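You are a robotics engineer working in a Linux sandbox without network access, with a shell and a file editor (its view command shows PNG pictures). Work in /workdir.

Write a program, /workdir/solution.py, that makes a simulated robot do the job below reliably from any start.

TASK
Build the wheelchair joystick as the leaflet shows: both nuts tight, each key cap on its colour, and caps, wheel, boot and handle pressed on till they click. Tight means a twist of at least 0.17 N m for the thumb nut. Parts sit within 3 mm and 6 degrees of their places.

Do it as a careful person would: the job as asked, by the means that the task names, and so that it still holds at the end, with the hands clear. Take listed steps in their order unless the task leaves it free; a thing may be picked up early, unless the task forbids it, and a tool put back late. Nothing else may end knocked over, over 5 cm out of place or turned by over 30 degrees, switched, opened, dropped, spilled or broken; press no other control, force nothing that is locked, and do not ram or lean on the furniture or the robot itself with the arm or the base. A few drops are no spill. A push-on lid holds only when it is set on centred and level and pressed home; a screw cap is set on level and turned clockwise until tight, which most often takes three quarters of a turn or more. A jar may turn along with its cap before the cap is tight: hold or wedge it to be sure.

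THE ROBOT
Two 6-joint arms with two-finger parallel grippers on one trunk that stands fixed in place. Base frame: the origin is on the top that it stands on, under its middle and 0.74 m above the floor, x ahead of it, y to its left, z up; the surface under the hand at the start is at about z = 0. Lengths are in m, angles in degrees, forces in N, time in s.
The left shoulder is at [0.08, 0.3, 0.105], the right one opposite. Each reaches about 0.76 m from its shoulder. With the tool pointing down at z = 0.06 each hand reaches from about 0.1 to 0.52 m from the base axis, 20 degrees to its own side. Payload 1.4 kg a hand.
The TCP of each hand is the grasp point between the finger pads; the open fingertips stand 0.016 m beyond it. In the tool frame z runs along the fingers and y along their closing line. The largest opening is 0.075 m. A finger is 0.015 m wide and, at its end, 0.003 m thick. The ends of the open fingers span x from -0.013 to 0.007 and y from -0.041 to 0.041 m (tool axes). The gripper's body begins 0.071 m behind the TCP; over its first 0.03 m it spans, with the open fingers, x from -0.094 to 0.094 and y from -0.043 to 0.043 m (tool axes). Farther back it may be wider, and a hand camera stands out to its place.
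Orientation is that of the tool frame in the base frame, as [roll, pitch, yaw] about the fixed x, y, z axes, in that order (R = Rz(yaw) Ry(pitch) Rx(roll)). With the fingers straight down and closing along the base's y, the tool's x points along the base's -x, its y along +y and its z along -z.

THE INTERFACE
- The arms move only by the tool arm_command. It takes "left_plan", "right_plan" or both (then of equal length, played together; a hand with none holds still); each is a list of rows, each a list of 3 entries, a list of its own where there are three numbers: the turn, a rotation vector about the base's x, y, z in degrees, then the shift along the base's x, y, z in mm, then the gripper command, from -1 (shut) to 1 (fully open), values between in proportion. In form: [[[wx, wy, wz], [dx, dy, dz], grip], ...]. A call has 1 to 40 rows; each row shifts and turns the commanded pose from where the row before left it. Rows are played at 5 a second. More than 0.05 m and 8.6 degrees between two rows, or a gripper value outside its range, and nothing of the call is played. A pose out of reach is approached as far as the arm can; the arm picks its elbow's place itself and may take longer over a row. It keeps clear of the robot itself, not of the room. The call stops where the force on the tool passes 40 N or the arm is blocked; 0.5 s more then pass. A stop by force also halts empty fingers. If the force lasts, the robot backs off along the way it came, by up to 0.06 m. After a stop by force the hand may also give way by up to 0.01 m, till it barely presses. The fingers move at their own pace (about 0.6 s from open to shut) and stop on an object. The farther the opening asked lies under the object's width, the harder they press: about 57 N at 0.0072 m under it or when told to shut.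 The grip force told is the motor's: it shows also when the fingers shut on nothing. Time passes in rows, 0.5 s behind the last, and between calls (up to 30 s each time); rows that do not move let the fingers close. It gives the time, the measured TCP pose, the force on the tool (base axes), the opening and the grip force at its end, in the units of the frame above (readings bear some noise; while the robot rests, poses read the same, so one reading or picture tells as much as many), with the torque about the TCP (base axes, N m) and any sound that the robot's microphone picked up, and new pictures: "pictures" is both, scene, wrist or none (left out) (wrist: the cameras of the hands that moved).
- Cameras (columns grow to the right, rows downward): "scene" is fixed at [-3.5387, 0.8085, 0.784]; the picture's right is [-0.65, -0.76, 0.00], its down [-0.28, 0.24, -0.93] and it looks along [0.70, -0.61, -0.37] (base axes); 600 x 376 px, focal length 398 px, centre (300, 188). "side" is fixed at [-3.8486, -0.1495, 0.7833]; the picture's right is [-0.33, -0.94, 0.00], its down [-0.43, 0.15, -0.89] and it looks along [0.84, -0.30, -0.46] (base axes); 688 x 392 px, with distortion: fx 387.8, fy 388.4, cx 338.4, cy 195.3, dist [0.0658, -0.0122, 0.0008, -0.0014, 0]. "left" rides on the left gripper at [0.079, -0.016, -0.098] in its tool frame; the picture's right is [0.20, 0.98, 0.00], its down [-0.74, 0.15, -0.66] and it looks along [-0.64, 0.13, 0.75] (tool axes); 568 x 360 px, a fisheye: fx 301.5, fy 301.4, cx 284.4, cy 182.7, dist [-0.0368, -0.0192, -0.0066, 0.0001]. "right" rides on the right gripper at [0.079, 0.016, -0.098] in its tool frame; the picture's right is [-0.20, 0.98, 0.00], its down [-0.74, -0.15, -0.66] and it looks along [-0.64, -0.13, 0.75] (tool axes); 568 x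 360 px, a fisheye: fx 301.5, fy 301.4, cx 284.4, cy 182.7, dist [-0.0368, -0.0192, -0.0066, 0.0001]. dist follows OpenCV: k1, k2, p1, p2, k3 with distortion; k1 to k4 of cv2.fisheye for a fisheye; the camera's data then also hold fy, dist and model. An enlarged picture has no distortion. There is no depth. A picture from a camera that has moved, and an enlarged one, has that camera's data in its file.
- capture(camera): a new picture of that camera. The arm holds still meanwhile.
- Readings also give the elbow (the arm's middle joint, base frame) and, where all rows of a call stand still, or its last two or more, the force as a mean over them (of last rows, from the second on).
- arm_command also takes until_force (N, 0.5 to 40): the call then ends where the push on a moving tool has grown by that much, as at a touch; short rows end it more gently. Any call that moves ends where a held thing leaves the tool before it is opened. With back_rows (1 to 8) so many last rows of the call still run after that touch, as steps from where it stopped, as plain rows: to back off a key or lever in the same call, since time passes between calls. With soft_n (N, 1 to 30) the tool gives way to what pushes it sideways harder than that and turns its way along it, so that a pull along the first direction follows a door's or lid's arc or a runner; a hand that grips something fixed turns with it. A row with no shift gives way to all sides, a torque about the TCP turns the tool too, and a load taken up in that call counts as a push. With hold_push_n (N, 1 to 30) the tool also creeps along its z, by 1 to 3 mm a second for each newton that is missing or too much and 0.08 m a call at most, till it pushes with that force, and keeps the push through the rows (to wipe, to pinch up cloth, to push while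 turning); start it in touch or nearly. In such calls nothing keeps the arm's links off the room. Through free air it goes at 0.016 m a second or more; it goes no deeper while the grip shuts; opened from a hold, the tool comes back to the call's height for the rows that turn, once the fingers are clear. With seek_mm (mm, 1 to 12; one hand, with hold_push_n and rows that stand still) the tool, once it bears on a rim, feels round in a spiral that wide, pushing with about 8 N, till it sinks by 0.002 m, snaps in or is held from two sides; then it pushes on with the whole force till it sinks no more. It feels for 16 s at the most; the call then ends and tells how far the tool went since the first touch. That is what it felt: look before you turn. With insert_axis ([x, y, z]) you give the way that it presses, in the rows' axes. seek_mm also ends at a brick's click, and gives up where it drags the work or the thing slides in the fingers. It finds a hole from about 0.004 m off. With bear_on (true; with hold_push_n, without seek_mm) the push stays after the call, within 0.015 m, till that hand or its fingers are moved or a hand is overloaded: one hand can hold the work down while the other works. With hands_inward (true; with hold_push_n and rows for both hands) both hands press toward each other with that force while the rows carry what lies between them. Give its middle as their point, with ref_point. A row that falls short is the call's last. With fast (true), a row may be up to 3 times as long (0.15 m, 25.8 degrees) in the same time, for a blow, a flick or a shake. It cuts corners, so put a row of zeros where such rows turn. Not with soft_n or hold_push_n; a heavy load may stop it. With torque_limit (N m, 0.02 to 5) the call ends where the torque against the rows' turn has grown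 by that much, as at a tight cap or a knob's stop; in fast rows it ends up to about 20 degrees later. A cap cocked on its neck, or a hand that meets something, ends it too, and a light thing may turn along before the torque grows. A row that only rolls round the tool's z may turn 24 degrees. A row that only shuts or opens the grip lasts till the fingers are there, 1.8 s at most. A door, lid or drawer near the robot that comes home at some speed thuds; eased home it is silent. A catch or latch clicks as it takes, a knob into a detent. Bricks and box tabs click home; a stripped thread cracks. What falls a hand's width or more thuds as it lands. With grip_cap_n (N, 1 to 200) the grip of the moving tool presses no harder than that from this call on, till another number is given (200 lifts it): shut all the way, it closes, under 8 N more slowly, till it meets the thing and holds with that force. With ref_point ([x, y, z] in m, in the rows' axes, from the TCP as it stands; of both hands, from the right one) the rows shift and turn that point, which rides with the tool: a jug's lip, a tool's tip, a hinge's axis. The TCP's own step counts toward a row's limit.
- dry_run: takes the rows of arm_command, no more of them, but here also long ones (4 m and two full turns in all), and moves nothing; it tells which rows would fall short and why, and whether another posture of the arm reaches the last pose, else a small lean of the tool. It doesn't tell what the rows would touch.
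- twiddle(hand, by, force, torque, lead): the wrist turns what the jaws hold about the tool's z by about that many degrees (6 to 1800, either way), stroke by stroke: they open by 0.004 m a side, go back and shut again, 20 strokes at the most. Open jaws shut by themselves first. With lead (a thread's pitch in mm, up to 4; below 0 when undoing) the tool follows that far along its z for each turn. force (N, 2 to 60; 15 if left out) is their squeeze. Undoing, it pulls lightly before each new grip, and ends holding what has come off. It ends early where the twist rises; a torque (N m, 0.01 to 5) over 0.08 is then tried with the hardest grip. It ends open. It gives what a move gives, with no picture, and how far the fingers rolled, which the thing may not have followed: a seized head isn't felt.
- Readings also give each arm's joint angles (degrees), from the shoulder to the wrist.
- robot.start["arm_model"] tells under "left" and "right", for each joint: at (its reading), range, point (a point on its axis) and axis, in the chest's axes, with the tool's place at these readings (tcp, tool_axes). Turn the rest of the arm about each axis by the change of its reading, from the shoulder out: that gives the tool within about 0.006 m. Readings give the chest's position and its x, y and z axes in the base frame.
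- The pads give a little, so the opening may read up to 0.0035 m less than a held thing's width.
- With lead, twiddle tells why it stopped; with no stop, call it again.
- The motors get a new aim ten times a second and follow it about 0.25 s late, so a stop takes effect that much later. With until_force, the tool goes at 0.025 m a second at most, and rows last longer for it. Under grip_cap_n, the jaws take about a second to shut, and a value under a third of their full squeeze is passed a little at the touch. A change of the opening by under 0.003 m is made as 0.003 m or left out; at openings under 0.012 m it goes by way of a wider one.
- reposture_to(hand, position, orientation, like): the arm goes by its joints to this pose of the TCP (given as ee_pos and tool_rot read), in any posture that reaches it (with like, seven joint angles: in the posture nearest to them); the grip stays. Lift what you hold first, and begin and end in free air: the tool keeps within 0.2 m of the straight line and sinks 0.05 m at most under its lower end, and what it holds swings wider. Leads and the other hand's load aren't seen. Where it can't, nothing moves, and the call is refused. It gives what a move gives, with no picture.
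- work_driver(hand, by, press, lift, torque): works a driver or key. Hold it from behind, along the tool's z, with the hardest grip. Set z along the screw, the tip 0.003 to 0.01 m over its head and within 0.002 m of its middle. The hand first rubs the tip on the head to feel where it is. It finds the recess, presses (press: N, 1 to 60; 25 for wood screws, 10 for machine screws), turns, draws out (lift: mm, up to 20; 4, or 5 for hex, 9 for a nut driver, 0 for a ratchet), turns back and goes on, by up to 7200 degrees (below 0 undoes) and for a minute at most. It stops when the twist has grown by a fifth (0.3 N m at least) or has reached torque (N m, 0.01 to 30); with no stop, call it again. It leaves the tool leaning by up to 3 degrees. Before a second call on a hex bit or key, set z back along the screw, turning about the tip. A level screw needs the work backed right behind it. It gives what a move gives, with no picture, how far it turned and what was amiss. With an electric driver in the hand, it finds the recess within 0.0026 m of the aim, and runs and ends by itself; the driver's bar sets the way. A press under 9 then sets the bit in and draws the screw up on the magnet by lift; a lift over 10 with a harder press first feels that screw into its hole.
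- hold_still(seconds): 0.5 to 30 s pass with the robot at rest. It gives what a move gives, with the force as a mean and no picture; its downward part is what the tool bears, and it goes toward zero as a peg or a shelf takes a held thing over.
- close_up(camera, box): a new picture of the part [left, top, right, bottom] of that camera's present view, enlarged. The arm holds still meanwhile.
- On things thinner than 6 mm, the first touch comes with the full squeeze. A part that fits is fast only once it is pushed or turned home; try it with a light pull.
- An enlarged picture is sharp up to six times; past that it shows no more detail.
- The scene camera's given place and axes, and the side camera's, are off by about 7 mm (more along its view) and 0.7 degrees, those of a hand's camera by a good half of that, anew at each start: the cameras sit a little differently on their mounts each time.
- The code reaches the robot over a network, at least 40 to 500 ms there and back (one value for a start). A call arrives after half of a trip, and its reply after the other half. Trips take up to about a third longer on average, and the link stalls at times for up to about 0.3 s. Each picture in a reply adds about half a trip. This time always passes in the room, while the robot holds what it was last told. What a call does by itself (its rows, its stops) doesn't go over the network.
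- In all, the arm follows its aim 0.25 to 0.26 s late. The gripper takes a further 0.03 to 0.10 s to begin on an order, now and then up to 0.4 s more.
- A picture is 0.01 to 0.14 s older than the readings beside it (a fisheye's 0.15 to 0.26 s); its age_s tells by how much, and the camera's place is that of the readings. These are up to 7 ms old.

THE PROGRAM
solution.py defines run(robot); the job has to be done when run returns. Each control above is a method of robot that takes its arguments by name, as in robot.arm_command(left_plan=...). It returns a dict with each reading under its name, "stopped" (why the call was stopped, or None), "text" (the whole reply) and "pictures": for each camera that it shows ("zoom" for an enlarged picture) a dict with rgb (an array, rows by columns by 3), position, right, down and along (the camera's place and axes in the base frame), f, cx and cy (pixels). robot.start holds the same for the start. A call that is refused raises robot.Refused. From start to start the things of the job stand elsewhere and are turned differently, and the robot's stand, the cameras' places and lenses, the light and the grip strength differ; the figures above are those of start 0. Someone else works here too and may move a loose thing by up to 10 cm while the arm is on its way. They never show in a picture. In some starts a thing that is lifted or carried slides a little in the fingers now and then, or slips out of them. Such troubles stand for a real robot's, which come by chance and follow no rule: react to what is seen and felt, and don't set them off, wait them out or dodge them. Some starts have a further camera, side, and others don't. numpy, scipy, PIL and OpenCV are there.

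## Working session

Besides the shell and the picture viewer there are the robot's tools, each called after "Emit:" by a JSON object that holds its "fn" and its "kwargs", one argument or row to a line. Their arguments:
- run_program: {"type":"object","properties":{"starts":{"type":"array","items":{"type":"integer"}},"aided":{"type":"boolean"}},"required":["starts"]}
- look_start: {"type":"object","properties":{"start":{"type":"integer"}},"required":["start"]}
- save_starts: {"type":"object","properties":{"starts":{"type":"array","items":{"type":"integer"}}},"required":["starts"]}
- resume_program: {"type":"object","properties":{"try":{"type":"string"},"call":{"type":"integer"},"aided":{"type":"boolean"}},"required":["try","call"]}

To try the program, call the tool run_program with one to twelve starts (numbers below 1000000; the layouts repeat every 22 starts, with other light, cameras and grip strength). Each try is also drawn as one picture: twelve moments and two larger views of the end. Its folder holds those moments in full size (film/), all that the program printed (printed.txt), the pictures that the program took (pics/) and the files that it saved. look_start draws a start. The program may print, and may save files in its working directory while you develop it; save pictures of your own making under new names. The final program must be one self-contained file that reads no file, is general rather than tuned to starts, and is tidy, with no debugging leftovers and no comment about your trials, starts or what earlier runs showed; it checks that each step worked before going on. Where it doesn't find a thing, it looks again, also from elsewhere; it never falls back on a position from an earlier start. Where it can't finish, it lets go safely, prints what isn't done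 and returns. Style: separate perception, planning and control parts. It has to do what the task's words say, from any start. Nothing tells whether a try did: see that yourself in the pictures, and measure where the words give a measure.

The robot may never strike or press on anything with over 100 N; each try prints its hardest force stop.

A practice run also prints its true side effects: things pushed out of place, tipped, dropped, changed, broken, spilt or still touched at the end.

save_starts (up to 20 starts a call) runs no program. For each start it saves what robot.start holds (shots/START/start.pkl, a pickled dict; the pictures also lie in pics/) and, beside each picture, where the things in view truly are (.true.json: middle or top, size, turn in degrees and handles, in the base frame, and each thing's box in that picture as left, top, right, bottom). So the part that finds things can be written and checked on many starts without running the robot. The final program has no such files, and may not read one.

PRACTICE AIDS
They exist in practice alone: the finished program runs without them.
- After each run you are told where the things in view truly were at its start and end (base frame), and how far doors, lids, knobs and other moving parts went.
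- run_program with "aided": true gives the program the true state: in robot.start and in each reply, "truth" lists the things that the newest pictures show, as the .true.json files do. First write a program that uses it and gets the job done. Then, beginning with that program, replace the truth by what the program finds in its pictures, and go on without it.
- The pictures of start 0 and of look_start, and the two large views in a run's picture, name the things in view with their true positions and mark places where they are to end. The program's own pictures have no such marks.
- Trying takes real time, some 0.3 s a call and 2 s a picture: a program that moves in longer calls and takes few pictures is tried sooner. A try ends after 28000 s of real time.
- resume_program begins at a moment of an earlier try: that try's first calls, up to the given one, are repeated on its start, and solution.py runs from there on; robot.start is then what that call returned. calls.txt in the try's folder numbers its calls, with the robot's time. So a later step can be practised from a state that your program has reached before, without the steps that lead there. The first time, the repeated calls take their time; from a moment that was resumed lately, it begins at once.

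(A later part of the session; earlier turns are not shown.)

```bash
cd /workdir && cat src/a_geometry.py src/b_arm_model.py
```

```text
"""Builds the wheelchair joystick with two arms and their hand cameras.

The file has five parts: geometry, part models, perception, planning and control; the job itself comes last.
Poses are 4 x 4 matrices and lengths are in metres; only the part drawings are in millimetres.
"""
import contextlib
import copy
import functools
import itertools

import cv2
import numpy as np
from scipy import sparse
from scipy.linalg import block_diag
from scipy.ndimage import gaussian_filter1d
from scipy.sparse.csgraph import connected_components
from scipy.spatial import ConvexHull
from scipy.spatial.transform import Rotation

MM = 0.001
DEG = np.pi / 180


class Setback(Exception):
    """A step did not work; the caller may look again and retry."""


# ======================================================================================================================
# Geometry
# ======================================================================================================================

def pose(position=(0, 0, 0), rotation=None):
    result = np.eye(4)
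    result[:3, 3] = position
    if rotation is not None:
        result[:3, :3] = rotation
    return result


def turn(vector):
    return cv2.Rodrigues(np.asarray(vector, float))[0]


def turn_vector(rotation):
    return Rotation.from_matrix(rotation[:3, :3]).as_rotvec()


def shift(x=0.0, y=0.0, z=0.0):
    return pose((x, y, z))


def about(axis, degrees):
    return pose(rotation=turn(np.eye(3)["xyz".index(axis)] * degrees * DEG))


def flat_pose(x, y, yaw=0.0, z=0.0):
    return shift(x, y, z) @ about("z", yaw)


def inverse(frame):
    return pose(-frame[:3, 3] @ frame[:3, :3], frame[:3, :3].T)


def apply(frame, points):
    return np.asarray(points) @ frame[:3, :3].T + frame[:3, 3]


def nudge(frame, step):
    """The frame turned by step[:3] about its own origin and shifted by step[3:], both in the outer axes."""
    return pose(frame[:3, 3] + step[3:], turn(step[:3]) @ frame[:3, :3])


def step_between(start, end):
    return np.r_[turn_vector(end[:3, :3] @ start[:3, :3].T), end[:3, 3] - start[:3, 3]]


def distance(one, other):
    return float(np.linalg.norm(one[:2, 3] - other[:2, 3]))


def yaw_of(frame):
    return np.arctan2(frame[1, 0], frame[0, 0]) / DEG


def levelled(frame):
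    return flat_pose(*frame[:2, 3], yaw_of(frame), frame[2, 3])


def tilt_of(frame):
    return np.arccos(np.clip(frame[2, 2], -1, 1)) / DEG


def wrap(degrees, period=360):
    return (degrees + period / 2) % period - period / 2


def unit(vectors):
    return vectors / np.maximum(np.linalg.norm(vectors, axis=-1, keepdims=True), 1e-12)


def square_up(matrix):
    u, _, v = np.linalg.svd(matrix)
    return u @ v


def cross_matrices(vectors):
    return np.cross(np.eye(3), vectors[..., None, :])


def carried(offset):
    """Turns a step of a frame into the step of another that rides with it at an offset."""
    return np.block([[np.eye(3), np.zeros((3, 3))], [-cross_matrices(np.asarray(offset)), np.eye(3)]])


class Piece:
    """A convex piece of a thing, drawn in millimetres. Its outline is looked for in pictures if it is traced."""

    def __init__(self, points, colour, traced=True):
        self.points = np.asarray(points, float) * MM
        self.colour, self.traced = colour, traced
        hull = ConvexHull(self.points)
        self.planes, face = np.unique(hull.equations.round(7), axis=0, return_inverse=True)
        edges = [(*np.delete(corners, k), face[i], face[j])
                 for i, (corners, neighbours) in enumerate(zip(hull.simplices, hull.neighbors))
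                 for k, j in enumerate(neighbours) if i < j and face[i] != face[j]]
        self.edges = np.array(edges)
        self.centre = (self.points.min(0) + self.points.max(0)) / 2
        self.radius = np.linalg.norm(self.points - self.centre, axis=1).max()

    def outline(self, eye):
        """The two ends of every edge on the outline as seen from the eye."""
        facing = self.planes[:, :3] @ eye + self.planes[:, 3] > 0
        edges = self.edges[facing[self.edges[:, 2]] != facing[self.edges[:, 3]]]
        return self.points[edges[:, 0]], self.points[edges[:, 1]]

    def hit(self, eye, rays):
        """How far each unit ray from the eye goes till it meets the piece; infinite where it misses."""
        depth = np.full(len(rays), np.inf)
        offset = self.centre - eye
        near = np.flatnonzero(offset @ offset - (rays @ offset) ** 2 < self.radius ** 2)
        if len(near):
            slope = rays[near] @ self.planes[:, :3].T
            reach = -(self.planes[:, :3] @ eye + self.planes[:, 3]) / np.where(slope == 0, 1e-12, slope)
            enter = np.where(slope < 0, reach, -np.inf).max(1)
            leave = np.where(slope >= 0, reach, np.inf).min(1)
            depth[near] = np.where((enter < leave) & (enter > 0), enter, np.inf)
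        return depth

    def gap(self, points):
        """A lower bound on each point's distance from the piece; negative inside."""
        return (points @ self.planes[:, :3].T + self.planes[:, 3]).max(1)


def lathe(profile, x=0.0, y=0.0, sides=32):
    """The corners of a round body, from (radius, height) pairs."""
    angles = np.arange(sides) * 2 * np.pi / sides
    return [(x + r * np.cos(a), y + r * np.sin(a), z) for r, z in profile for a in angles]


def slab(length, width, corner, levels, x=0.0, y=0.0):
    """The corners of a box with rounded upright edges, from (inset, height) pairs."""
    points = []
    for (inset, z), quarter in itertools.product(levels, range(4)):
        sx, sy = [(1, 1), (-1, 1), (-1, -1), (1, -1)][quarter]
        radius = max(corner - inset, 0.0)
        for a in (quarter + np.linspace(0, 1, 6 if corner > 2 else 3)) * np.pi / 2:
            points.append((x + sx * (length / 2 - inset - radius) + radius * np.cos(a),
                           y + sy * (width / 2 - inset - radius) + radius * np.sin(a), z))
    return points


def block(length, width, bottom, top, x=0.0, y=0.0):
    return [(x + i * length / 2, y + j * width / 2, z) for i in (-1, 1) for j in (-1, 1) for z in (bottom, top)]


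DOWN = pose(rotation=np.diag([-1.0, 1.0, -1.0]))


class Linkage:
    """An arm's joints: base turn, shoulder, elbow, wrist pitch, wrist sway and roll, all in radians."""

    BORNE = np.array([12.0, 9.0, 6.0, 9.0]) * (np.arange(4) >= np.c_[[0, 0, 1, 2, 3, 3]])

    def __init__(self, model, chest):
        point, axis = np.array(model["point"]) + chest, np.array(model["axis"])
        tool = pose(np.array(model["tcp"]) + chest, square_up(np.array(model["tool_axes"]).T))
        self.base = np.array([point[0, 0], point[0, 1], point[1, 2]])
        self.shoulder = np.linalg.norm(point[1] - self.base)
        self.upper, self.fore = np.linalg.norm(point[3] - point[1]), np.linalg.norm(point[4] - point[3])
        self.crank = (model["at"][1] + model["at"][3]) * DEG - np.arccos((point[4, 2] - point[3, 2]) / self.fore)
        along = unit(np.cross(axis[4], axis[5]))
        drop = along * ((point[5] - point[4]) @ along)
        self.drop = np.linalg.norm(drop)
        self.wrist = apply(inverse(tool), point[4] + drop) * (1, 0, 1)
        limits = np.array(model["range"])[[0, 1, 3, 4, 5, 6]]
        limits[0] = np.sort(limits[0] * np.sign(axis[0, 2]))
        limits[4] -= 90
        self.limits = limits * DEG

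    def joints(self, angles):
        """The tool's pose, and a point on and the direction of each joint's axis."""
        heading = turn((0, 0, angles[0]))
        pitches = np.cumsum(angles[1:4]) - (0, self.crank, 0)
        links = np.c_[np.sin(pitches), np.zeros(3), np.cos(pitches)] * [[self.upper], [self.fore], [self.drop]]
        points = self.base + np.cumsum(np.r_[[(0, 0, 0), (self.shoulder, 0, 0)], links, [(0, 0, 0)]], 0) @ heading.T
        pitched = heading @ turn((0, pitches[2] - np.pi, 0))
        rotation = pitched @ turn((angles[4], 0, 0)) @ DOWN[:3, :3] @ turn((0, 0, angles[5]))
        axes = np.array([(0, 0, 1), heading[:, 1], heading[:, 1], heading[:, 1], pitched[:, 0], rotation[:, 2]])
        return pose(points[5] - rotation @ self.wrist, rotation), points, axes

    def tool(self, angles):
        return self.joints(angles)[0]

    def angles(self, tool):
        """The joint angles for a tool pose, or None if it is too far away. Joint limits are not heeded."""
        wrist = apply(tool, self.wrist) - self.base
        heading = np.arctan2(wrist[1], wrist[0])
        local = turn((0, 0, -heading)) @ tool[:3, :3]
        sway, pitch = np.arcsin(np.clip(local[1, 2], -1, 1)), np.arctan2(-local[0, 2], -local[2, 2])
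        roll = np.arctan2(local[1, 0], local[1, 1])
        out = np.hypot(wrist[0], wrist[1]) - self.shoulder + self.drop * np.sin(pitch)
        up = wrist[2] + self.drop * np.cos(pitch)
        cosine = (out ** 2 + up ** 2 - self.upper ** 2 - self.fore ** 2) / (2 * self.upper * self.fore)
        if abs(cosine) > 0.995:
            return None
        bend = np.arccos(cosine)
        shoulder = np.arctan2(out, up) - np.arctan2(self.fore * np.sin(bend), self.upper + self.fore * cosine)
        return np.array([heading, shoulder, bend + self.crank, pitch + np.pi - shoulder - bend - self.crank, sway, roll])

    def loads(self, angles):
        """A rough measure of the weight that each joint bears, in N m."""
        tool, points, axes = self.joints(angles)
        centres = np.r_[(points[1:4] + points[2:5]) / 2, [apply(tool, (-0.035, 0, -0.12))]]
        moments = self.BORNE @ centres - self.BORNE.sum(1, keepdims=True) * points
        return axes[:, 1] * moments[:, 0] - axes[:, 0] * moments[:, 1]


class Calibration:
    """How an arm truly stands for given motor readings: joint offsets, sag, the lean of its foot, the camera's seat."""

    GIVE = 1 / np.array([80.0, 80.0, 80.0, 10.0, 10.0, 10.0])
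    SAG = np.array([0.0, 0.04, 0.13, 0.43, 1.35, 0.0]) * DEG
    SPREAD = np.r_[np.full(6, 2.5 * DEG), np.array([0.001, 0.03, 0.06, 0.15, 0.3, 0.001]) * DEG,
                   np.repeat([0.3 * DEG, 1.5 * MM], 3)]
    SHARED_SPREAD = np.r_[np.zeros(12), 1.5 * DEG, 1.5 * DEG, 0, 0, 0, 5 * MM]

    def __init__(self, linkage, mount):
        self.linkage = linkage
        self.told_mount = self.mount = self.seen_mount = mount
        self.mount_information = np.diag(np.repeat([0.4 * DEG, 4 * MM], 3) ** -2)
        self.values, self.foot = np.zeros(18), np.eye(4)
        self.table_colour = None

    def adjust(self, step):
        self.values, self.mount = self.values + step[:18], nudge(self.mount, step[18:])
        self.foot = nudge(np.eye(4), self.values[12:])

    def error(self, angles):
        return self.values[:6] + (self.SAG + self.values[6:12]) * self.linkage.loads(angles)

    def true_tool(self, angles):
        return self.foot @ self.linkage.tool(angles + self.error(angles))

    def motor_angles(self, tool):
        """The motor angles that bring the true tool to a pose, or None."""
        angles = self.linkage.angles(inverse(self.foot) @ tool)
        return None if angles is None else angles - self.error(angles - self.values[:6])

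    def pushing(self, angles, force):
        """The motor angles to aim for so that the tool stays where it is and presses with a force vector."""
        tool, points, axes = self.linkage.joints(angles)
        return angles + np.cross(axes, tool[:3, 3] - points) @ force * (self.GIVE + self.SAG + self.values[6:12])

    def angles_of(self, picture):
        return self.linkage.angles(picture.told @ inverse(self.told_mount))

    def place(self, picture):
        picture.camera = self.true_tool(self.angles_of(picture)) @ self.mount

    def camera_slopes(self, angles, play):
        """The camera's pose, and how it moves with the values and with its seat."""
        tool, points, axes = self.linkage.joints(angles + self.error(angles) + play)
        camera = tool @ self.mount
        joints = np.c_[axes, np.cross(axes, camera[:3, 3] - points)].T
        return self.foot @ camera, np.c_[joints, joints * self.linkage.loads(angles), carried(camera[:3, 3]),
                                         np.kron(np.eye(2), tool[:3, :3])]
```

```bash
cd /workdir && cat src/b_models.py
```

```text
# ======================================================================================================================
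# Part models. Colours are relative to the table top's.
# ======================================================================================================================

TABLE = np.ones(3)
DARK = np.array([0.27, 0.30, 0.36])
BLACK = np.array([0.21, 0.22, 0.26])
SHELL = np.array([0.32, 0.36, 0.46])
PANEL = np.array([0.72, 0.80, 0.99])
PALE = np.array([0.95, 1.03, 1.24])
PEARL = np.array([0.90, 0.96, 1.15])
STEEL = np.array([1.05, 1.12, 1.32])
BRASS = np.array([0.85, 0.66, 0.20])
BLUE = np.array([0.28, 0.52, 1.10])
ORANGE = np.array([1.15, 0.63, 0.25])
RED = np.array([0.88, 0.28, 0.29])
YELLOW = np.array([1.10, 0.98, 0.26])
GREEN = np.array([0.30, 0.68, 0.40])
LACQUER = np.array([0.22, 0.50, 0.32])
OPEN = 75 * MM
FULL_GRIP = 200
PADS = np.array([0, 0, 10 * MM])  # Where the fingers bear on a part, in the tool frame.


@functools.lru_cache(maxsize=40)
def hand_model(opening):
    """The fingers and the gripper's body in the tool frame, for an opening in millimetres."""
    def level(z, back, front_thickness, back_thickness):
        face = 1.33 * (16 - z) / 50
        return [(back, face, z), (6, face, z), (6, front_thickness, z), (back, back_thickness, z)]

    tip = level(15.7, -5.3, 1.9, 1.5) + [(5.4, 1.6, 16)] + level(14.7, -6.3, 2.7, 2.5)
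    levels = [tip, level(-10, -29.8, 7, 4.5), level(-25, -44, 13.3, 8), level(-46, -68, 22.7, 12),
              level(-72, -94, 24, 20)]
    pieces = [Piece([(x, side * (y + opening / 2), z) for x, y, z in levels[k] + levels[k + 1]], DARK, k < 3)
              for side in (-1, 1) for k in range(4)]
    return pieces + [Piece(block(104, 88, -130, -66, x=-42), DARK, False)]


def hand_points(opening):
    """Points along the hand's lower edges and under its body and camera, for checking clearance."""
    levels = np.array([(16, -6, 3), (-10, -30, 7), (-25, -44, 13.5), (-46, -68, 23), (-68, -94, 24)])
    heights = np.arange(16, -69, -6.0)
    back, thickness = (np.interp(-heights, -levels[:, 0], levels[:, k]) for k in (1, 2))
    fingers = [(x, side * (opening / MM / 2 + y), z) for z, b, t in zip(heights, back, thickness)
               for x, y in ((6, 0), (6, t), (b, 0), (b, 0.7 * t), (b / 2 + 3, t)) for side in (-1, 1)]
    body = itertools.product(np.linspace(-94, 12, 13), np.linspace(-56, 56, 11), (-68,))
    camera = itertools.product(np.linspace(30, 100, 6), np.linspace(-38, 38, 7), (-72,))
    return np.array(fingers + list(body) + list(camera)) * MM


class Grip:
    """Where the fingers take a part, in millimetres: their tips' height, the width, and the hand's possible yaws.

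    The hand comes in over the part's top, unless it comes astride a thin part. It may be rolled round a lying one.
    """

    def __init__(self, tips, width, yaws, x=0.0, y=0.0, force=FULL_GRIP, astride=False, roll=0.0):
        self.tips = np.array([x, y, tips]) * MM
        self.width, self.yaws, self.force, self.astride, self.roll = width * MM, yaws, force, astride, roll

    def tool(self, yaw, lean=0.0):
        """The tool's pose in the part's frame. A positive lean, about the closing line, lowers the camera."""
        rise = 6 * MM * (np.cos(lean * DEG) + abs(np.sin(lean * DEG)))
        return (pose(self.tips + (0, 0, rise)) @ about("x", self.roll) @ about("z", yaw) @ about("y", -lean)
                @ DOWN @ pose(-PADS))


class Kind:
    """A kind of part. Its frame lies in the middle of its underside.

    period is the yaw after which it repeats, and level the height in millimetres at which it is looked for.
    """

    def __init__(self, name, pieces, period, grips, level):
        self.name, self.pieces, self.period, self.grips, self.level = name, pieces, period, grips, level * MM
        self.corners = np.concatenate([piece.points for piece in pieces])
        self.low, self.high = self.corners.min(0), self.corners.max(0)
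        self.long = self.high[0] > 0.06
        self.upright, self.rest = self, np.eye(4)
        self.box = np.array(list(itertools.product(*zip(self.low, self.high))))
        self.skin = np.array(list(itertools.product(
            *(np.linspace(a, b, 2 + int((b - a) / (12 * MM))) for a, b in zip(self.low[:2], self.high[:2])),
            (self.low[2], self.high[2]))))


def tipped(kind, rest, grips, level):
    """A kind as it lies on its side; rest is the upright kind's frame in the new one."""
    pieces = [Piece(apply(rest, piece.points) / MM, piece.colour, piece.traced) for piece in kind.pieces]
    result = Kind("lying " + kind.name, pieces, 360, grips, level)
    result.upright, result.rest = kind, rest
    return result


def disc(radius, z, x=0.0, y=0.0):
    return lathe([(radius, z - 0.02), (radius, z)], x, y)


def peg(radius, bottom, top, chamfer, x=0.0, y=0.0):
    return lathe([(radius, bottom), (radius, top - chamfer), (radius - chamfer, top)], x, y)


ANY_YAW = tuple(range(0, 360, 15))
STUDS = (-76.9, 76.9)
KEYS = {"green": (GREEN, -18), "yellow": (YELLOW, 0), "red": (RED, 18)}

CASE_SHELL = np.array(slab(180, 56, 7.9, [(3.1, 0), (0.4, 2.8), (0, 33.2), (0.75, 34)]))

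CASE = Kind("case", [
    Piece(CASE_SHELL[CASE_SHELL[:, 2] < 3], DARK),
    *(Piece(CASE_SHELL[CASE_SHELL[:, 0] * side > 0], DARK) for side in (-1, 1)),
    *(Piece(CASE_SHELL[CASE_SHELL[:, 1] * side > 24.5], DARK) for side in (-1, 1)),
    *(Piece(lathe([(6.5, 3), (6.5, 34)], x, sides=12), DARK, False) for x in STUDS),
    Piece([(-90 - z, y, x + 17.5) for x, y, z in lathe([(4.8, -1), (4.8, 11.8)], sides=16)], BLACK),
    *(Piece(peg(3, 34.5, 55, 0.8, x), STEEL) for x in STUDS),
], 360, [Grip(12, 56, (0, 180), x) for x in (0, -25, 25, -45, 45)], 15)

BOARD = Kind("circuit board", [
    Piece(block(58, 42, 0, 1.6), LACQUER),
    Piece(slab(17.8, 17.8, 0.7, [(0, 1.6), (0, 19.2), (0.5, 19.7)], y=-1.9), BLACK),
    *(Piece(peg(3.4, 1.6, 10.7, 0.4, x, -12), STEEL) for x in (-21, 21)),
    *(Piece(disc(2.6, 1.65, x, 13), 0.7 * TABLE, False) for x in (-21, 21)),
], 360, [Grip(7, 18, (0, 180), y=-2), Grip(12.5, 18, (90, 270), y=-2)], 2)

UNIT = Kind("stick unit", [
    Piece(slab(32, 32, 0.6, [(0, 0), (0, 22.8), (0.4, 23.2)]), BLUE),
    Piece(lathe([(11, 23.2), (10.2, 25.2), (8.2, 27), (5, 28.2)]), BLACK),
    Piece(peg(5, 28.2, 85.6, 1), np.array([0.95, 0.98, 1.08])),
], 90, [Grip(52, 10, ANY_YAW), Grip(31, 10, ANY_YAW, astride=True)], 15)

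COVER = Kind("cover", [
    Piece(slab(180, 56, 8.1, [(0, 0), (0, 9.3), (0.6, 9.9)]), SHELL),
    Piece(block(64, 52, 9.9, 9.95, x=-30), PANEL),
    *(Piece(disc(8.3, 10, -12, y), colour) for colour, y in KEYS.values()),
    *(Piece(peg(3, 10, 15.8, 1, -12, y), PALE) for _, y in KEYS.values()),
    Piece(peg(3, 10, 18.8, 1.3, -43), PANEL),
    Piece(lathe([(16.3, 9.9), (16.3, 15)], 30), SHELL),
], 360, [Grip(2.5, 56, (0, 180), x) for x in (0, -20, 20, -40, 40)], 9)

NUT = Kind("thumb nut", [
    Piece(lathe([(10.4, 3.4), (10.9, 3.9), (10.9, 12.5), (10.4, 13)]), BRASS),
    Piece(disc(3.27, 13.05), np.array([0.4, 0.2, 0.05])),
    Piece(lathe([(7, 0), (7, 3.4)]), 0.6 * BRASS, False),
], 0, [Grip(4, 21.5, ANY_YAW)], 9)

CAPS = {name: Kind(name + " cap", [Piece(lathe([(6.7, 0), (7, 0.3), (7, 10.7), (5.8, 12)]), colour)], 0,
                   [Grip(4, 14, ANY_YAW)], 9) for name, (colour, _) in KEYS.items()}

WHEEL = Kind("speed wheel", [Piece(lathe([(10.85, 0), (10.85, 15), (9.85, 16)]), PEARL)], 0,
             [Grip(4.5, 21.5, ANY_YAW)], 15)

BOOT = Kind("rubber boot", [
    Piece(lathe([(21.3, 0), (21.3, 8.4), (16, 11)]), BLACK),
    Piece(lathe([(16.3, 10.5), (18.4, 12.6), (13.4, 15.2)]), BLACK),
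    Piece(lathe([(13.5, 15), (15.5, 17), (10.5, 19.7)]), BLACK),
    Piece(lathe([(10, 20), (11.9, 22), (6.3, 26)]), BLACK),
], 0, [Grip(3.5, 42.5, ANY_YAW, force=10)], 9)

HANDLE = Kind("handle", [
    Piece(lathe([(10.3, 0), (10.1, 16)]), ORANGE),
    Piece(lathe([(10.1, 16), (15.2, 29), (16.2, 39), (12.7, 47), (5.6, 50.4)]), ORANGE),
], 0, [Grip(20, 32, ANY_YAW)], 15)
LYING_HANDLE = tipped(HANDLE, shift(z=14.5 * MM) @ about("y", 79.5) @ shift(z=-25 * MM), [
    Grip(8, 32, (0, 180), 12), *(Grip(10.5, 32, (0, 180), 12, roll=roll) for roll in (-12, 12))], 15)

PARTS = [COVER, CASE, BOARD, UNIT, HANDLE, BOOT, NUT, NUT, WHEEL, *CAPS.values()]

RESTING = {kind: [kind] for kind in (CASE, BOARD, UNIT, COVER, NUT, WHEEL, BOOT, *CAPS.values())}
RESTING[HANDLE] = [LYING_HANDLE, HANDLE]


class Step:
    """A step of the leaflet: a part, the part that bears it, its seat there, and how it is made fast.

    heights, in millimetres over the seat: where the part is clear of all, where its fit begins, and where it rests.
    The hand takes the given yaw in the host's frame. A spigot is a pin, in the seat's frame, that the part goes over.
    """

    def __init__(self, kind, host, seat, heights, fastening=None, yaw=0, spigot=None):
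        self.kind, self.host, self.fastening, self.yaw, self.spigot = kind, host, fastening, yaw, spigot
        self.seat = pose(np.array(seat) * MM)
        self.clear, self.mouth, self.rest = np.array(heights) * MM
        self.aside = 65 * MM if kind.long else kind.high[1] + 13 * MM if spigot else 0.0


def stick_over(seat):
    return UNIT, [Piece(peg(5, 36 - seat, 55.6 - seat, 1), UNIT.pieces[-1].colour)]


STEPS = [
    Step(BOARD, CASE, (-31, 0, 8), (47, 7, 0)),
    Step(UNIT, CASE, (30, 0, 4), (51, 8, 0)),
    Step(COVER, CASE, (0, 0, 34), (56, 21, 0)),
    *(Step(NUT, COVER, (x, 0, 9.9), (14, 11, 5.5), "screw", spigot=(CASE, [Piece(peg(3, 0, 11.1, 0.8), STEEL)]))
      for x in STUDS),
    *(Step(CAPS[name], COVER, (-12, y, 9.9), (13, 6, 1), "press", 90) for name, (_, y) in KEYS.items()),
    Step(WHEEL, COVER, (-43, 0, 9.9), (16, 9, 1.5), "press"),
    Step(BOOT, COVER, (30, 0, 9.9), (46, 22, 5), "press", spigot=stick_over(9.9)),
    Step(HANDLE, COVER, (30, 0, 40), (16, 15.6, 1), "press", spigot=stick_over(40)),
]

LEAFLET_WIDTH, LEAFLET_LEAN = 0.42, 26.8
```

```bash
cd /workdir && cat src/c_pictures.py src/d_calibration.py
```

```text
# ======================================================================================================================
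# Perception: pictures, and fitting a model's outline to them
# ======================================================================================================================

OPPONENT = np.array([[1, 1, 1], [4.5, -4.5, 0], [-2.25, -2.25, 4.5]], np.float32) / 3


class Picture:
    """A hand camera's picture. Its camera pose is the best known one; 'told' is the one from the motors."""

    def __init__(self, data):
        self.rgb = data["rgb"]
        self.size = np.array(self.rgb.shape[1::-1])
        self.focal = np.array([data["f"], data.get("fy", data["f"])])
        self.middle = np.array([data["cx"], data["cy"]]) - 0.5
        self.fisheye = np.r_[data["dist"][::-1], 1] if data.get("model") == "fisheye" else None
        self.told = pose(data["position"], square_up(np.array([data["right"], data["down"], data["along"]]).T))
        self.camera = self.told
        self.calibration = self.table_colour = self.told_tool = self.opening = self.load = None

    def colours(self):
        """Brightness, redness and blueness relative to the table top."""
        return (self.rgb / self.table_colour).astype(np.float32) @ OPPONENT.T

    @property
    def tool(self):
        return self.camera @ inverse(self.calibration.mount)

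    @property
    def hand(self):
        return hand_model(round(self.opening / MM)), self.tool

    @property
    def riders(self):
        """The hand, and what it holds."""
        return [self.hand] + ([(self.load[0], self.tool @ self.load[1])] if self.load else [])

    def table_top(self):
        """Which pixels show bare table, by its hue. Patches of shadow on a wall come near it, but not on average."""
        brightness, redness, blueness = cv2.split(cv2.blur(self.colours, (5, 5)))
        mask = (brightness > 0.4) & (np.abs(redness) < 0.1 * brightness)
        mask &= (blueness < 0.07 * brightness) & (blueness > -0.15 * brightness)
        patch = cv2.connectedComponents(mask.astype(np.uint8))[1]
        return mask & (np.bincount(patch.ravel(), (blueness - 0.035 * brightness).ravel()) < 0)[patch]

    def pixels(self, points):
        local = apply(inverse(self.camera), np.atleast_2d(points))
        off = np.maximum(np.hypot(local[:, 0], local[:, 1]), 1e-12)
        angle = np.minimum(np.arctan2(off, local[:, 2]), 1.35)
        radius = np.tan(angle) if self.fisheye is None else angle * np.polyval(self.fisheye, angle ** 2)
        return local[:, :2] * (radius / off)[:, None] * self.focal + self.middle

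    def local_rays(self, pixels):
        flat = (np.atleast_2d(pixels) - self.middle) / self.focal
        radius = np.maximum(np.hypot(flat[:, 0], flat[:, 1]), 1e-12)
        angle = np.arctan(radius)
        if self.fisheye is not None:
            for _ in range(8):
                angle = np.minimum(radius / np.polyval(self.fisheye, angle ** 2), 1.35)
        return np.c_[flat * (np.sin(angle) / radius)[:, None], np.cos(angle)]

    def rays(self, pixels):
        return self.local_rays(pixels) @ self.camera[:3, :3].T

    def on_level(self, pixels, height):
        """Where the pixels' rays meet a level plane."""
        rays = self.rays(pixels)
        return self.camera[:3, 3] + rays * (height - self.camera[2, 3]) / np.minimum(rays[:, 2:], -1e-3)

    def inside(self, pixels, margin=2.0):
        result = np.all((pixels > margin) & (pixels < self.size - 1 - margin), axis=1)
        if self.fisheye is not None:
            result &= np.linalg.norm((pixels - self.middle) / self.focal, axis=1) < 0.9
        return result

    def sample(self, pixels):
        grid = np.asarray(pixels, np.float32).reshape(len(pixels), -1, 2)
        values = cv2.remap(self.colours, grid, None, cv2.INTER_LINEAR, borderMode=cv2.BORDER_REPLICATE)
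        return values.reshape(*np.shape(pixels)[:-1], 3)

    def scale_at(self, point):
        """Pixels per metre at a point."""
        return self.focal[0] / np.linalg.norm(point - self.camera[:3, 3])


def first_hits(scene, eye, rays):
    """For each ray: the distance, the colour and the identity of the first piece that it meets, or of the table."""
    depth = np.full(len(rays), np.inf)
    colour = np.tile(TABLE, (len(rays), 1))
    identity = np.zeros(len(rays), np.int64)
    for pieces, frame in scene:
        local_eye, local_rays = apply(inverse(frame), eye), rays @ frame[:3, :3]
        for piece in pieces:
            reach = piece.hit(local_eye, local_rays)
            nearer = reach < depth
            depth[nearer], colour[nearer], identity[nearer] = reach[nearer], piece.colour, id(piece)
    return depth, colour, identity


def visible_outline(picture, pieces, frame, others, spacing=4.0):
    """Outline points that can be seen: place, direction, outward picture normal and expected colour step."""
    eye = picture.camera[:3, 3]
    rows = []
    for piece in (piece for piece in pieces if piece.traced):
        starts, ends = (apply(frame, corners) for corners in piece.outline(apply(inverse(frame), eye)))
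        lengths = np.linalg.norm(picture.pixels(ends) - picture.pixels(starts), axis=1)
        bounds = np.cumsum(np.minimum(lengths, 2000))
        marks = np.arange(spacing / 2, bounds[-1] if len(bounds) else 0, spacing)
        if len(marks):
            edge = np.searchsorted(bounds, marks)
            share = (bounds[edge] - marks) / np.minimum(lengths, 2000)[edge]
            rows.append((starts[edge] + share[:, None] * (ends - starts)[edge], unit(ends - starts)[edge],
                         np.tile(apply(frame, piece.centre), (len(marks), 1)),
                         np.tile(piece.colour, (len(marks), 1))))
    if not rows:
        return (np.zeros((0, 3)),) * 4
    points, directions, centres, own = (np.concatenate(column) for column in zip(*rows))
    keep = picture.inside(picture.pixels(points), 4)
    points, directions, centres, own = points[keep], directions[keep], centres[keep], own[keep]
    outward = unit(np.cross(directions, points - eye))
    outward *= np.sign(np.sum(outward * (points - centres), axis=1))[:, None]
    reach = np.linalg.norm(points - eye, axis=1)
    margin = np.maximum(1.5 * reach / picture.focal[0], 0.5 * MM)[:, None]
    scene = [(pieces, frame)] + list(others)
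    depth_in, colour_in, _ = first_hits(scene, eye, unit(points - outward * margin - eye))
    depth_out, colour_out, _ = first_hits(scene, eye, unit(points + outward * margin - eye))
    step = (colour_out - own) @ OPPONENT.T
    seen = (np.abs(colour_in - own).sum(1) < 0.2) & (np.linalg.norm(step, axis=1) > 0.17)
    seen &= (depth_in > reach - 8 * MM) & (depth_out > reach - 2.5 * margin[:, 0])
    return points[seen], directions[seen], outward[seen], step[seen]


def find_edges(picture, points, directions, outward, steps, search):
    """Looks across the outline for the expected colour step. Gives the edge's rays and which were found."""
    pixels = picture.pixels(points)
    along = unit(picture.pixels(points + directions * 1e-4) - pixels)
    normal = along[:, ::-1] * (1, -1)
    normal *= np.sign(np.sum(normal * (picture.pixels(points + outward * 1e-4) - pixels), axis=1))[:, None]
    span = max(search * picture.scale_at(points.mean(0)), 2.5)
    pitch = max(0.5, span / 30)
    offsets = np.arange(-span - 3, span + 3 + pitch, pitch)
    lines = pixels[:, None] + normal[:, None] * offsets[:, None]
    colours = sum(picture.sample(lines + along[:, None] * side) for side in (-1.3, 0, 1.3)) / 3
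    profile = np.einsum("nkc,nc->nk", colours, steps / np.sum(steps ** 2, axis=1, keepdims=True))
    blur = max(0.9, 0.13 * MM * picture.scale_at(points.mean(0)), pitch) / pitch
    slope = gaussian_filter1d(profile, blur, axis=1, order=1, mode="nearest") * blur * 2.5
    peaks = (slope[:, 1:-1] >= slope[:, :-2]) & (slope[:, 1:-1] > slope[:, 2:]) & (np.abs(offsets[1:-1]) <= span)
    merit = np.where(peaks, np.minimum(slope[:, 1:-1], 0.6) * (1 - 0.5 * (offsets[1:-1] / span) ** 2), 0)
    best, rows = merit.argmax(1) + 1, np.arange(len(points))
    before, top, after = slope[rows, best - 1], slope[rows, best], slope[rows, best + 1]
    offset = offsets[best] + pitch * np.clip((after - before) / np.maximum(4 * top - 2 * before - 2 * after, 1e-9),
                                             -0.5, 0.5)
    return picture.rays(pixels + normal * offset[:, None]), merit.max(1) > 0.11


class Fit:
    """A fitted pose, and how much of its visible outline lies on edges.

    support is that share for the whole outline, and weakest for those stretches that face the worst supported way.
    """

    def __init__(self, frame, length=0.0, support=0.0, weakest=0.0):
        self.pose, self.length, self.support, self.weakest = frame, length, support, weakest

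    @property
    def merit(self):
        """The length of outline that lies on edges, less that which does not."""
        return self.length * (2 - 1 / max(self.support, 0.01))

    def good(self, support=0.5, length=15 * MM):
        return self.support >= support and self.length >= length and self.weakest >= support / 2


def fit_outline(pictures, pieces, prior, spread, others=(), searches=(4 * MM, 2 * MM, 1 * MM, 0.6 * MM), pivot=None):
    """Moves a model from its prior pose till its outline lies on the pictures' edges.

    spread holds the prior's deviations: three turns in degrees and three shifts in millimetres. They count about the
    model's origin in the base axes, or else about the pivot in its axes.
    """
    basis = np.eye(6) if pivot is None else np.kron(np.eye(2), pivot[:3, :3].T) @ carried((pivot - prior)[:3, 3])
    stiffness = basis.T @ np.diag((np.array(spread, float) * np.repeat([DEG, MM], 3)) ** -2) @ basis
    frame, fit = prior, Fit(prior)
    ways = np.array([(np.cos(angle), np.sin(angle), 0) for angle in np.arange(0, np.pi, np.pi / 12)])
    for search in searches:
        rows, expected, facing = [], 0.0, np.full(len(ways), 1e-9)
        for picture in pictures:
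            points, directions, outward, steps = visible_outline(picture, pieces, frame, others)
            if len(points) >= 4:
                rays, found = find_edges(picture, points, directions, outward, steps, search)
                eye = picture.camera[:3, 3]
                pixel = np.linalg.norm(points - eye, axis=1) / picture.focal[0]
                expected += pixel.sum()
                facing += pixel @ (outward @ ways.T) ** 2
                rows.append(np.c_[apply(inverse(frame), points), unit(np.cross(directions, rays)),
                                  np.tile(eye, (len(points), 1)), pixel][found])
        if sum(map(len, rows)) < 4:
            return Fit(frame)
        local, normals, eyes, pixel = np.split(np.concatenate(rows), [3, 6, 9], axis=1)
        pixel = pixel[:, 0]
        noise = 0.08 * MM + 0.3 * pixel
        for width in (1.0, 0.6, 0.35, 0.25, 0.2):
            points = apply(frame, local)
            errors = np.sum((points - eyes) * normals, axis=1)
            slopes = np.c_[np.cross(points - frame[:3, 3], normals), normals]
            share = 1 / (1 + (errors / np.maximum(search * width, 1.3 * noise)) ** 2) ** 2
            weights = share * np.minimum(4 * pixel / (4 * MM), 0.5) / noise ** 2
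            information = slopes.T @ (slopes * weights[:, None])
            pull = slopes.T @ (weights * errors) + stiffness @ step_between(prior, frame)
            frame = nudge(frame, -np.linalg.solve(information + stiffness, pull))
        met = pixel * (np.abs(errors) < 0.25 * MM + 0.7 * pixel)
        fit = Fit(frame, 4 * met.sum(), met.sum() / expected, np.min(met @ (normals @ ways.T) ** 2 / facing))
    return fit


# ======================================================================================================================
# Perception: calibrating the arms from what their cameras see of the room
# ======================================================================================================================

@functools.lru_cache(maxsize=64)
def features(picture):
    """Rays and descriptors of the picture's landmarks, leaving out those on the hand itself."""
    grey = cv2.cvtColor(picture.rgb, cv2.COLOR_RGB2GRAY)
    keys, descriptors = cv2.SIFT_create(900, contrastThreshold=0.012).detectAndCompute(grey, None)
    if not keys:
        return np.zeros((0, 3)), np.zeros((0, 128), np.float32)
    pixels = np.array([key.pt for key in keys]) - 0.25
    keep = picture.inside(pixels, 5)
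    for offset in ((-8, 4), (8, 4), (0, 10)):
        keep &= np.isinf(first_hits(picture.riders, picture.camera[:3, 3], picture.rays(pixels + offset))[0])
    return picture.local_rays(pixels[keep]), np.sqrt(descriptors / descriptors.sum(1, keepdims=True))[keep]


def matches(one, other):
    """The pairs of landmarks that two pictures share."""
    (marks, descriptors), (other_marks, other_descriptors) = features(one), features(other)
    if min(len(marks), len(other_marks)) < 10:
        return []
    likeness = descriptors @ other_descriptors.T
    second, best = np.partition(likeness, -2, axis=1)[:, -2:].T
    i = np.flatnonzero(1 - best < 0.56 * (1 - second))
    j = likeness.argmax(1)[i]
    planes = unit(np.cross(other.camera[:3, 3] - one.camera[:3, 3], marks[i] @ one.camera[:3, :3].T))
    likely = np.abs(np.sum(planes * (other_marks[j] @ other.camera[:3, :3].T), axis=1)) < 0.15
    i, j = i[likely], j[likely]
    if len(i) < 10:
        return []
    flat = [rays[:, :2] / rays[:, 2:] for rays in (marks[i], other_marks[j])]
    agreed = cv2.findEssentialMat(*flat, np.eye(3), cv2.RANSAC, 0.99, 0.003, 100)[1]
    return [] if agreed is None or agreed.sum() < 10 else np.c_[i, j][agreed[:, 0] > 0]


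def tracks(pictures):
    """Landmarks seen in three pictures or more: their rough places, and (picture, landmark, ray) per sighting."""
    marks = [features(picture)[0] for picture in pictures]
    first, marks = np.cumsum([0, *map(len, marks)]), np.concatenate(marks)
    pairs = [(0, 0)]
    for a, b in itertools.combinations(range(len(pictures)), 2):
        pairs += [(first[a] + i, first[b] + j) for i, j in matches(pictures[a], pictures[b])]
    graph = sparse.coo_matrix((np.ones(len(pairs)), np.transpose(pairs)), shape=(first[-1], first[-1]))
    label = connected_components(graph, directed=False)[1]
    view = np.repeat(np.arange(len(pictures)), np.diff(first))
    cameras = np.array([picture.camera for picture in pictures])
    points, sightings = [], []
    for members in (np.flatnonzero(label == k) for k in np.flatnonzero(np.bincount(label) >= 3)):
        eyes = cameras[view[members], :3, 3]
        rays = np.einsum("nij,nj->ni", cameras[view[members], :3, :3], marks[members])
        across = np.eye(3) - rays[:, :, None] * rays[:, None]
        point = np.linalg.solve(across.sum(0) + 1e-9 * np.eye(3), np.einsum("nij,nj->i", across, eyes))
        reach = np.linalg.norm(point - eyes, axis=1)
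        if (len(set(view[members])) == len(members) and 0.15 < reach.min() < 1.2
                and np.linalg.norm(unit(point - eyes) - rays, axis=1).max() < 0.12):
            sightings += [(view[k], len(points), *marks[k]) for k in members]
            points.append(point)
    return np.reshape(points, (-1, 3)), np.reshape(sightings, (-1, 5))


def block_rows(blocks, columns, count):
    """A sparse matrix with one block in each block row."""
    shape = (len(blocks) * blocks.shape[1], count * blocks.shape[2])
    return sparse.bsr_matrix((blocks, columns, np.arange(len(blocks) + 1)), shape=shape).tocsr()


def calibrate(pictures, anchors=()):
    """Adjusts the arms' calibrations and the landmarks till all sightings agree. Gives the well-fixed landmarks.

    Anchors are further landmarks whose height is known: each a point and its (picture, ray) sightings.
    """
    points, sightings = tracks(pictures)
    if len(points) < 25:
        raise Setback("too few landmarks in view to calibrate the arms")
    free = len(points)
    for point, rays in anchors:
        sightings = np.r_[sightings, [(view, len(points), *ray) for view, ray in rays]]
        points = np.r_[points, [point]]
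    heights, anchored = points[:, 2].copy(), (np.arange(len(points)) >= free) / (0.2 * MM) ** 2
    view, mark = sightings[:, :2].T.astype(int)
    arms = list(dict.fromkeys(picture.calibration for picture in pictures))
    angles = [picture.calibration.angles_of(picture) for picture in pictures]
    play, shared = np.zeros((len(pictures), 6)), 24 * len(arms)
    spread = block_diag(*(block_diag(np.diag(arm.SPREAD ** 2), np.linalg.inv(arm.mount_information)) for arm in arms))
    spread += np.kron(np.ones((len(arms), len(arms))), np.diag(np.r_[Calibration.SHARED_SPREAD, np.zeros(6)] ** 2))
    stiffness = block_diag(np.linalg.inv(spread), np.eye(play.size) / (0.1 * DEG) ** 2)
    for round_ in range(20):
        slopes = np.zeros((len(pictures), 6, len(stiffness)))
        for k, picture in enumerate(pictures):
            picture.camera, own = picture.calibration.camera_slopes(angles[k], play[k])
            first = 24 * arms.index(picture.calibration)
            slopes[k, :, first:first + 24], slopes[k, :, shared + 6 * k:shared + 6 * k + 6] = own, own[:, :6]
        slopes = slopes.reshape(play.size, -1)
        cameras = np.array([picture.camera for picture in pictures])[view]
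        rays = np.einsum("nij,nj->ni", cameras[:, :3, :3], sightings[:, 2:])
        offsets = points[mark] - cameras[:, :3, 3]
        errors = np.linalg.norm(unit(offsets) - rays, axis=1)
        weights = np.where(mark < free, 1 / 0.0015, 1 / 0.0008)
        weights = weights / np.sqrt(1 + (errors / max(0.0023, 0.1 * 0.6 ** round_)) ** 2)
        across = np.eye(3) - unit(offsets)[:, :, None] * unit(offsets)[:, None]
        across /= np.linalg.norm(offsets, axis=1)[:, None, None]
        by_view = block_rows(np.concatenate([cross_matrices(rays), -across], 2) * weights[:, None, None], view,
                             len(pictures))
        by_point = block_rows(across * weights[:, None, None], mark, len(points))
        residual = ((unit(offsets) - rays) * weights[:, None]).ravel()
        firmness = np.tile(10 * np.eye(3), (len(points), 1, 1))
        np.add.at(firmness, mark, across @ across * weights[:, None, None] ** 2)
        blur = np.sqrt(np.trace(np.linalg.inv(firmness), axis1=1, axis2=2))
        firmness[:, 2, 2] += anchored
        point_pull = by_point.T @ residual + np.outer(anchored * (points[:, 2] - heights), (0, 0, 1)).ravel()
        give = block_rows(np.linalg.inv(firmness), np.arange(len(points)), len(points))
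        coupling = by_view.T @ by_point
        information = slopes.T @ (by_view.T @ by_view - coupling @ give @ coupling.T).toarray() @ slopes + stiffness
        state = np.r_[np.ravel([np.r_[arm.values, step_between(arm.seen_mount, arm.mount)] for arm in arms]),
                      play.ravel()]
        pull = slopes.T @ (by_view.T @ residual - coupling @ (give @ point_pull)) + stiffness @ state
        step = -np.linalg.solve(information, pull)
        points = points - (give @ (point_pull + coupling.T @ (slopes @ step))).reshape(-1, 3)
        play += step[shared:].reshape(-1, 6)
        for arm, own in zip(arms, step[:shared].reshape(-1, 24)):
            arm.adjust(own)
    calibrate.debug = (np.linalg.inv(information), errors[mark >= free], play)  # DEBUG
    return points[(blur < 12 * MM) & (np.bincount(mark, errors < 0.004) >= 3)]


def learn_hand(calibration, pictures):
    """Learns from pictures with open fingers where the camera sits on its hand."""
    mounts = [inverse(picture.told_tool) @ picture.told for picture in pictures]
    calibration.told_mount = nudge(mounts[0], np.median([step_between(mounts[0], mount) for mount in mounts], 0))
    calibration.mount = calibration.seen_mount = calibration.told_mount
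    learn_table_colour(calibration, pictures)
    hand = hand_model(round(OPEN / MM))
    typical = copy.copy(pictures[0])
    typical.camera = calibration.told_mount
    typical.colours = np.percentile([picture.colours for picture in pictures], 60, axis=0).astype(np.float32)
    fits = [fit_outline([typical], hand, shift(x * MM, y * MM), (0.01, 0.01, 0.01, 6, 6, 6),
                        searches=np.array([6, 4, 3, 2, 1]) * MM) for x in (-5, 0, 5) for y in (-4, 4)]
    fit = max(fits, key=lambda fit: fit.support)
    log("fingers", fit.pose[:3, 3] / MM, fit.support)  # DEBUG
    if fit.good():
        calibration.mount = calibration.seen_mount = inverse(fit.pose) @ calibration.told_mount
        at_fingers = carried(-calibration.mount[:3, 3])
        calibration.mount_information = at_fingers.T @ np.diag(np.repeat([0.35 * DEG, 0.6 * MM], 3) ** -2) @ at_fingers
    for picture in pictures:
        calibration.place(picture)


def tint(rgb):
    return np.log(rgb[..., ::2] + 4.0) - np.log(rgb[..., 1:2] + 4.0)


def learn_table_colour(calibration, pictures):
    """Most of what lies straight below the camera is bare table, and the rest is bluer: that gives its hue."""
    samples = []
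    for picture in pictures:
        calibration.place(picture)
        pixels = np.mgrid[8:picture.size[0]:8, 8:picture.size[1]:8].reshape(2, -1).T
        pixels = pixels[picture.inside(pixels) & (picture.rays(pixels)[:, 2] < -0.8)]
        samples.append(cv2.blur(picture.rgb.astype(np.float32), (5, 5))[pixels[:, 1], pixels[:, 0]])
    samples = np.concatenate(samples)
    samples = samples[samples[:, 1] > 0.6 * np.median(samples[:, 1])]
    hue = np.array([np.median(tint(samples)[:, 0]), np.percentile(tint(samples)[:, 1], 25)])
    for _ in range(5):
        bare = samples[np.abs(tint(samples) - hue).max(1) < 0.04]
        hue = tint(bare).mean(0)
    calibration.table_colour = bare.mean(0)
    for picture in pictures:
        weigh_light(picture)


def weigh_light(picture):
    """Notes how bright the table top is in this picture, since the exposure changes."""
    usual = picture.calibration.table_colour
    rgb = cv2.blur(picture.rgb, (5, 5))[::5, ::5].reshape(-1, 3)
    bare = rgb[(np.abs(tint(rgb) - tint(usual)).max(1) < 0.05) & (rgb[:, 1] > 0.3 * np.percentile(rgb[:, 1], 95))]
    picture.table_colour = usual * (np.median(bare[:, 1]) / usual[1] if len(bare) > 0.03 * len(rgb) else 1.3)
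```

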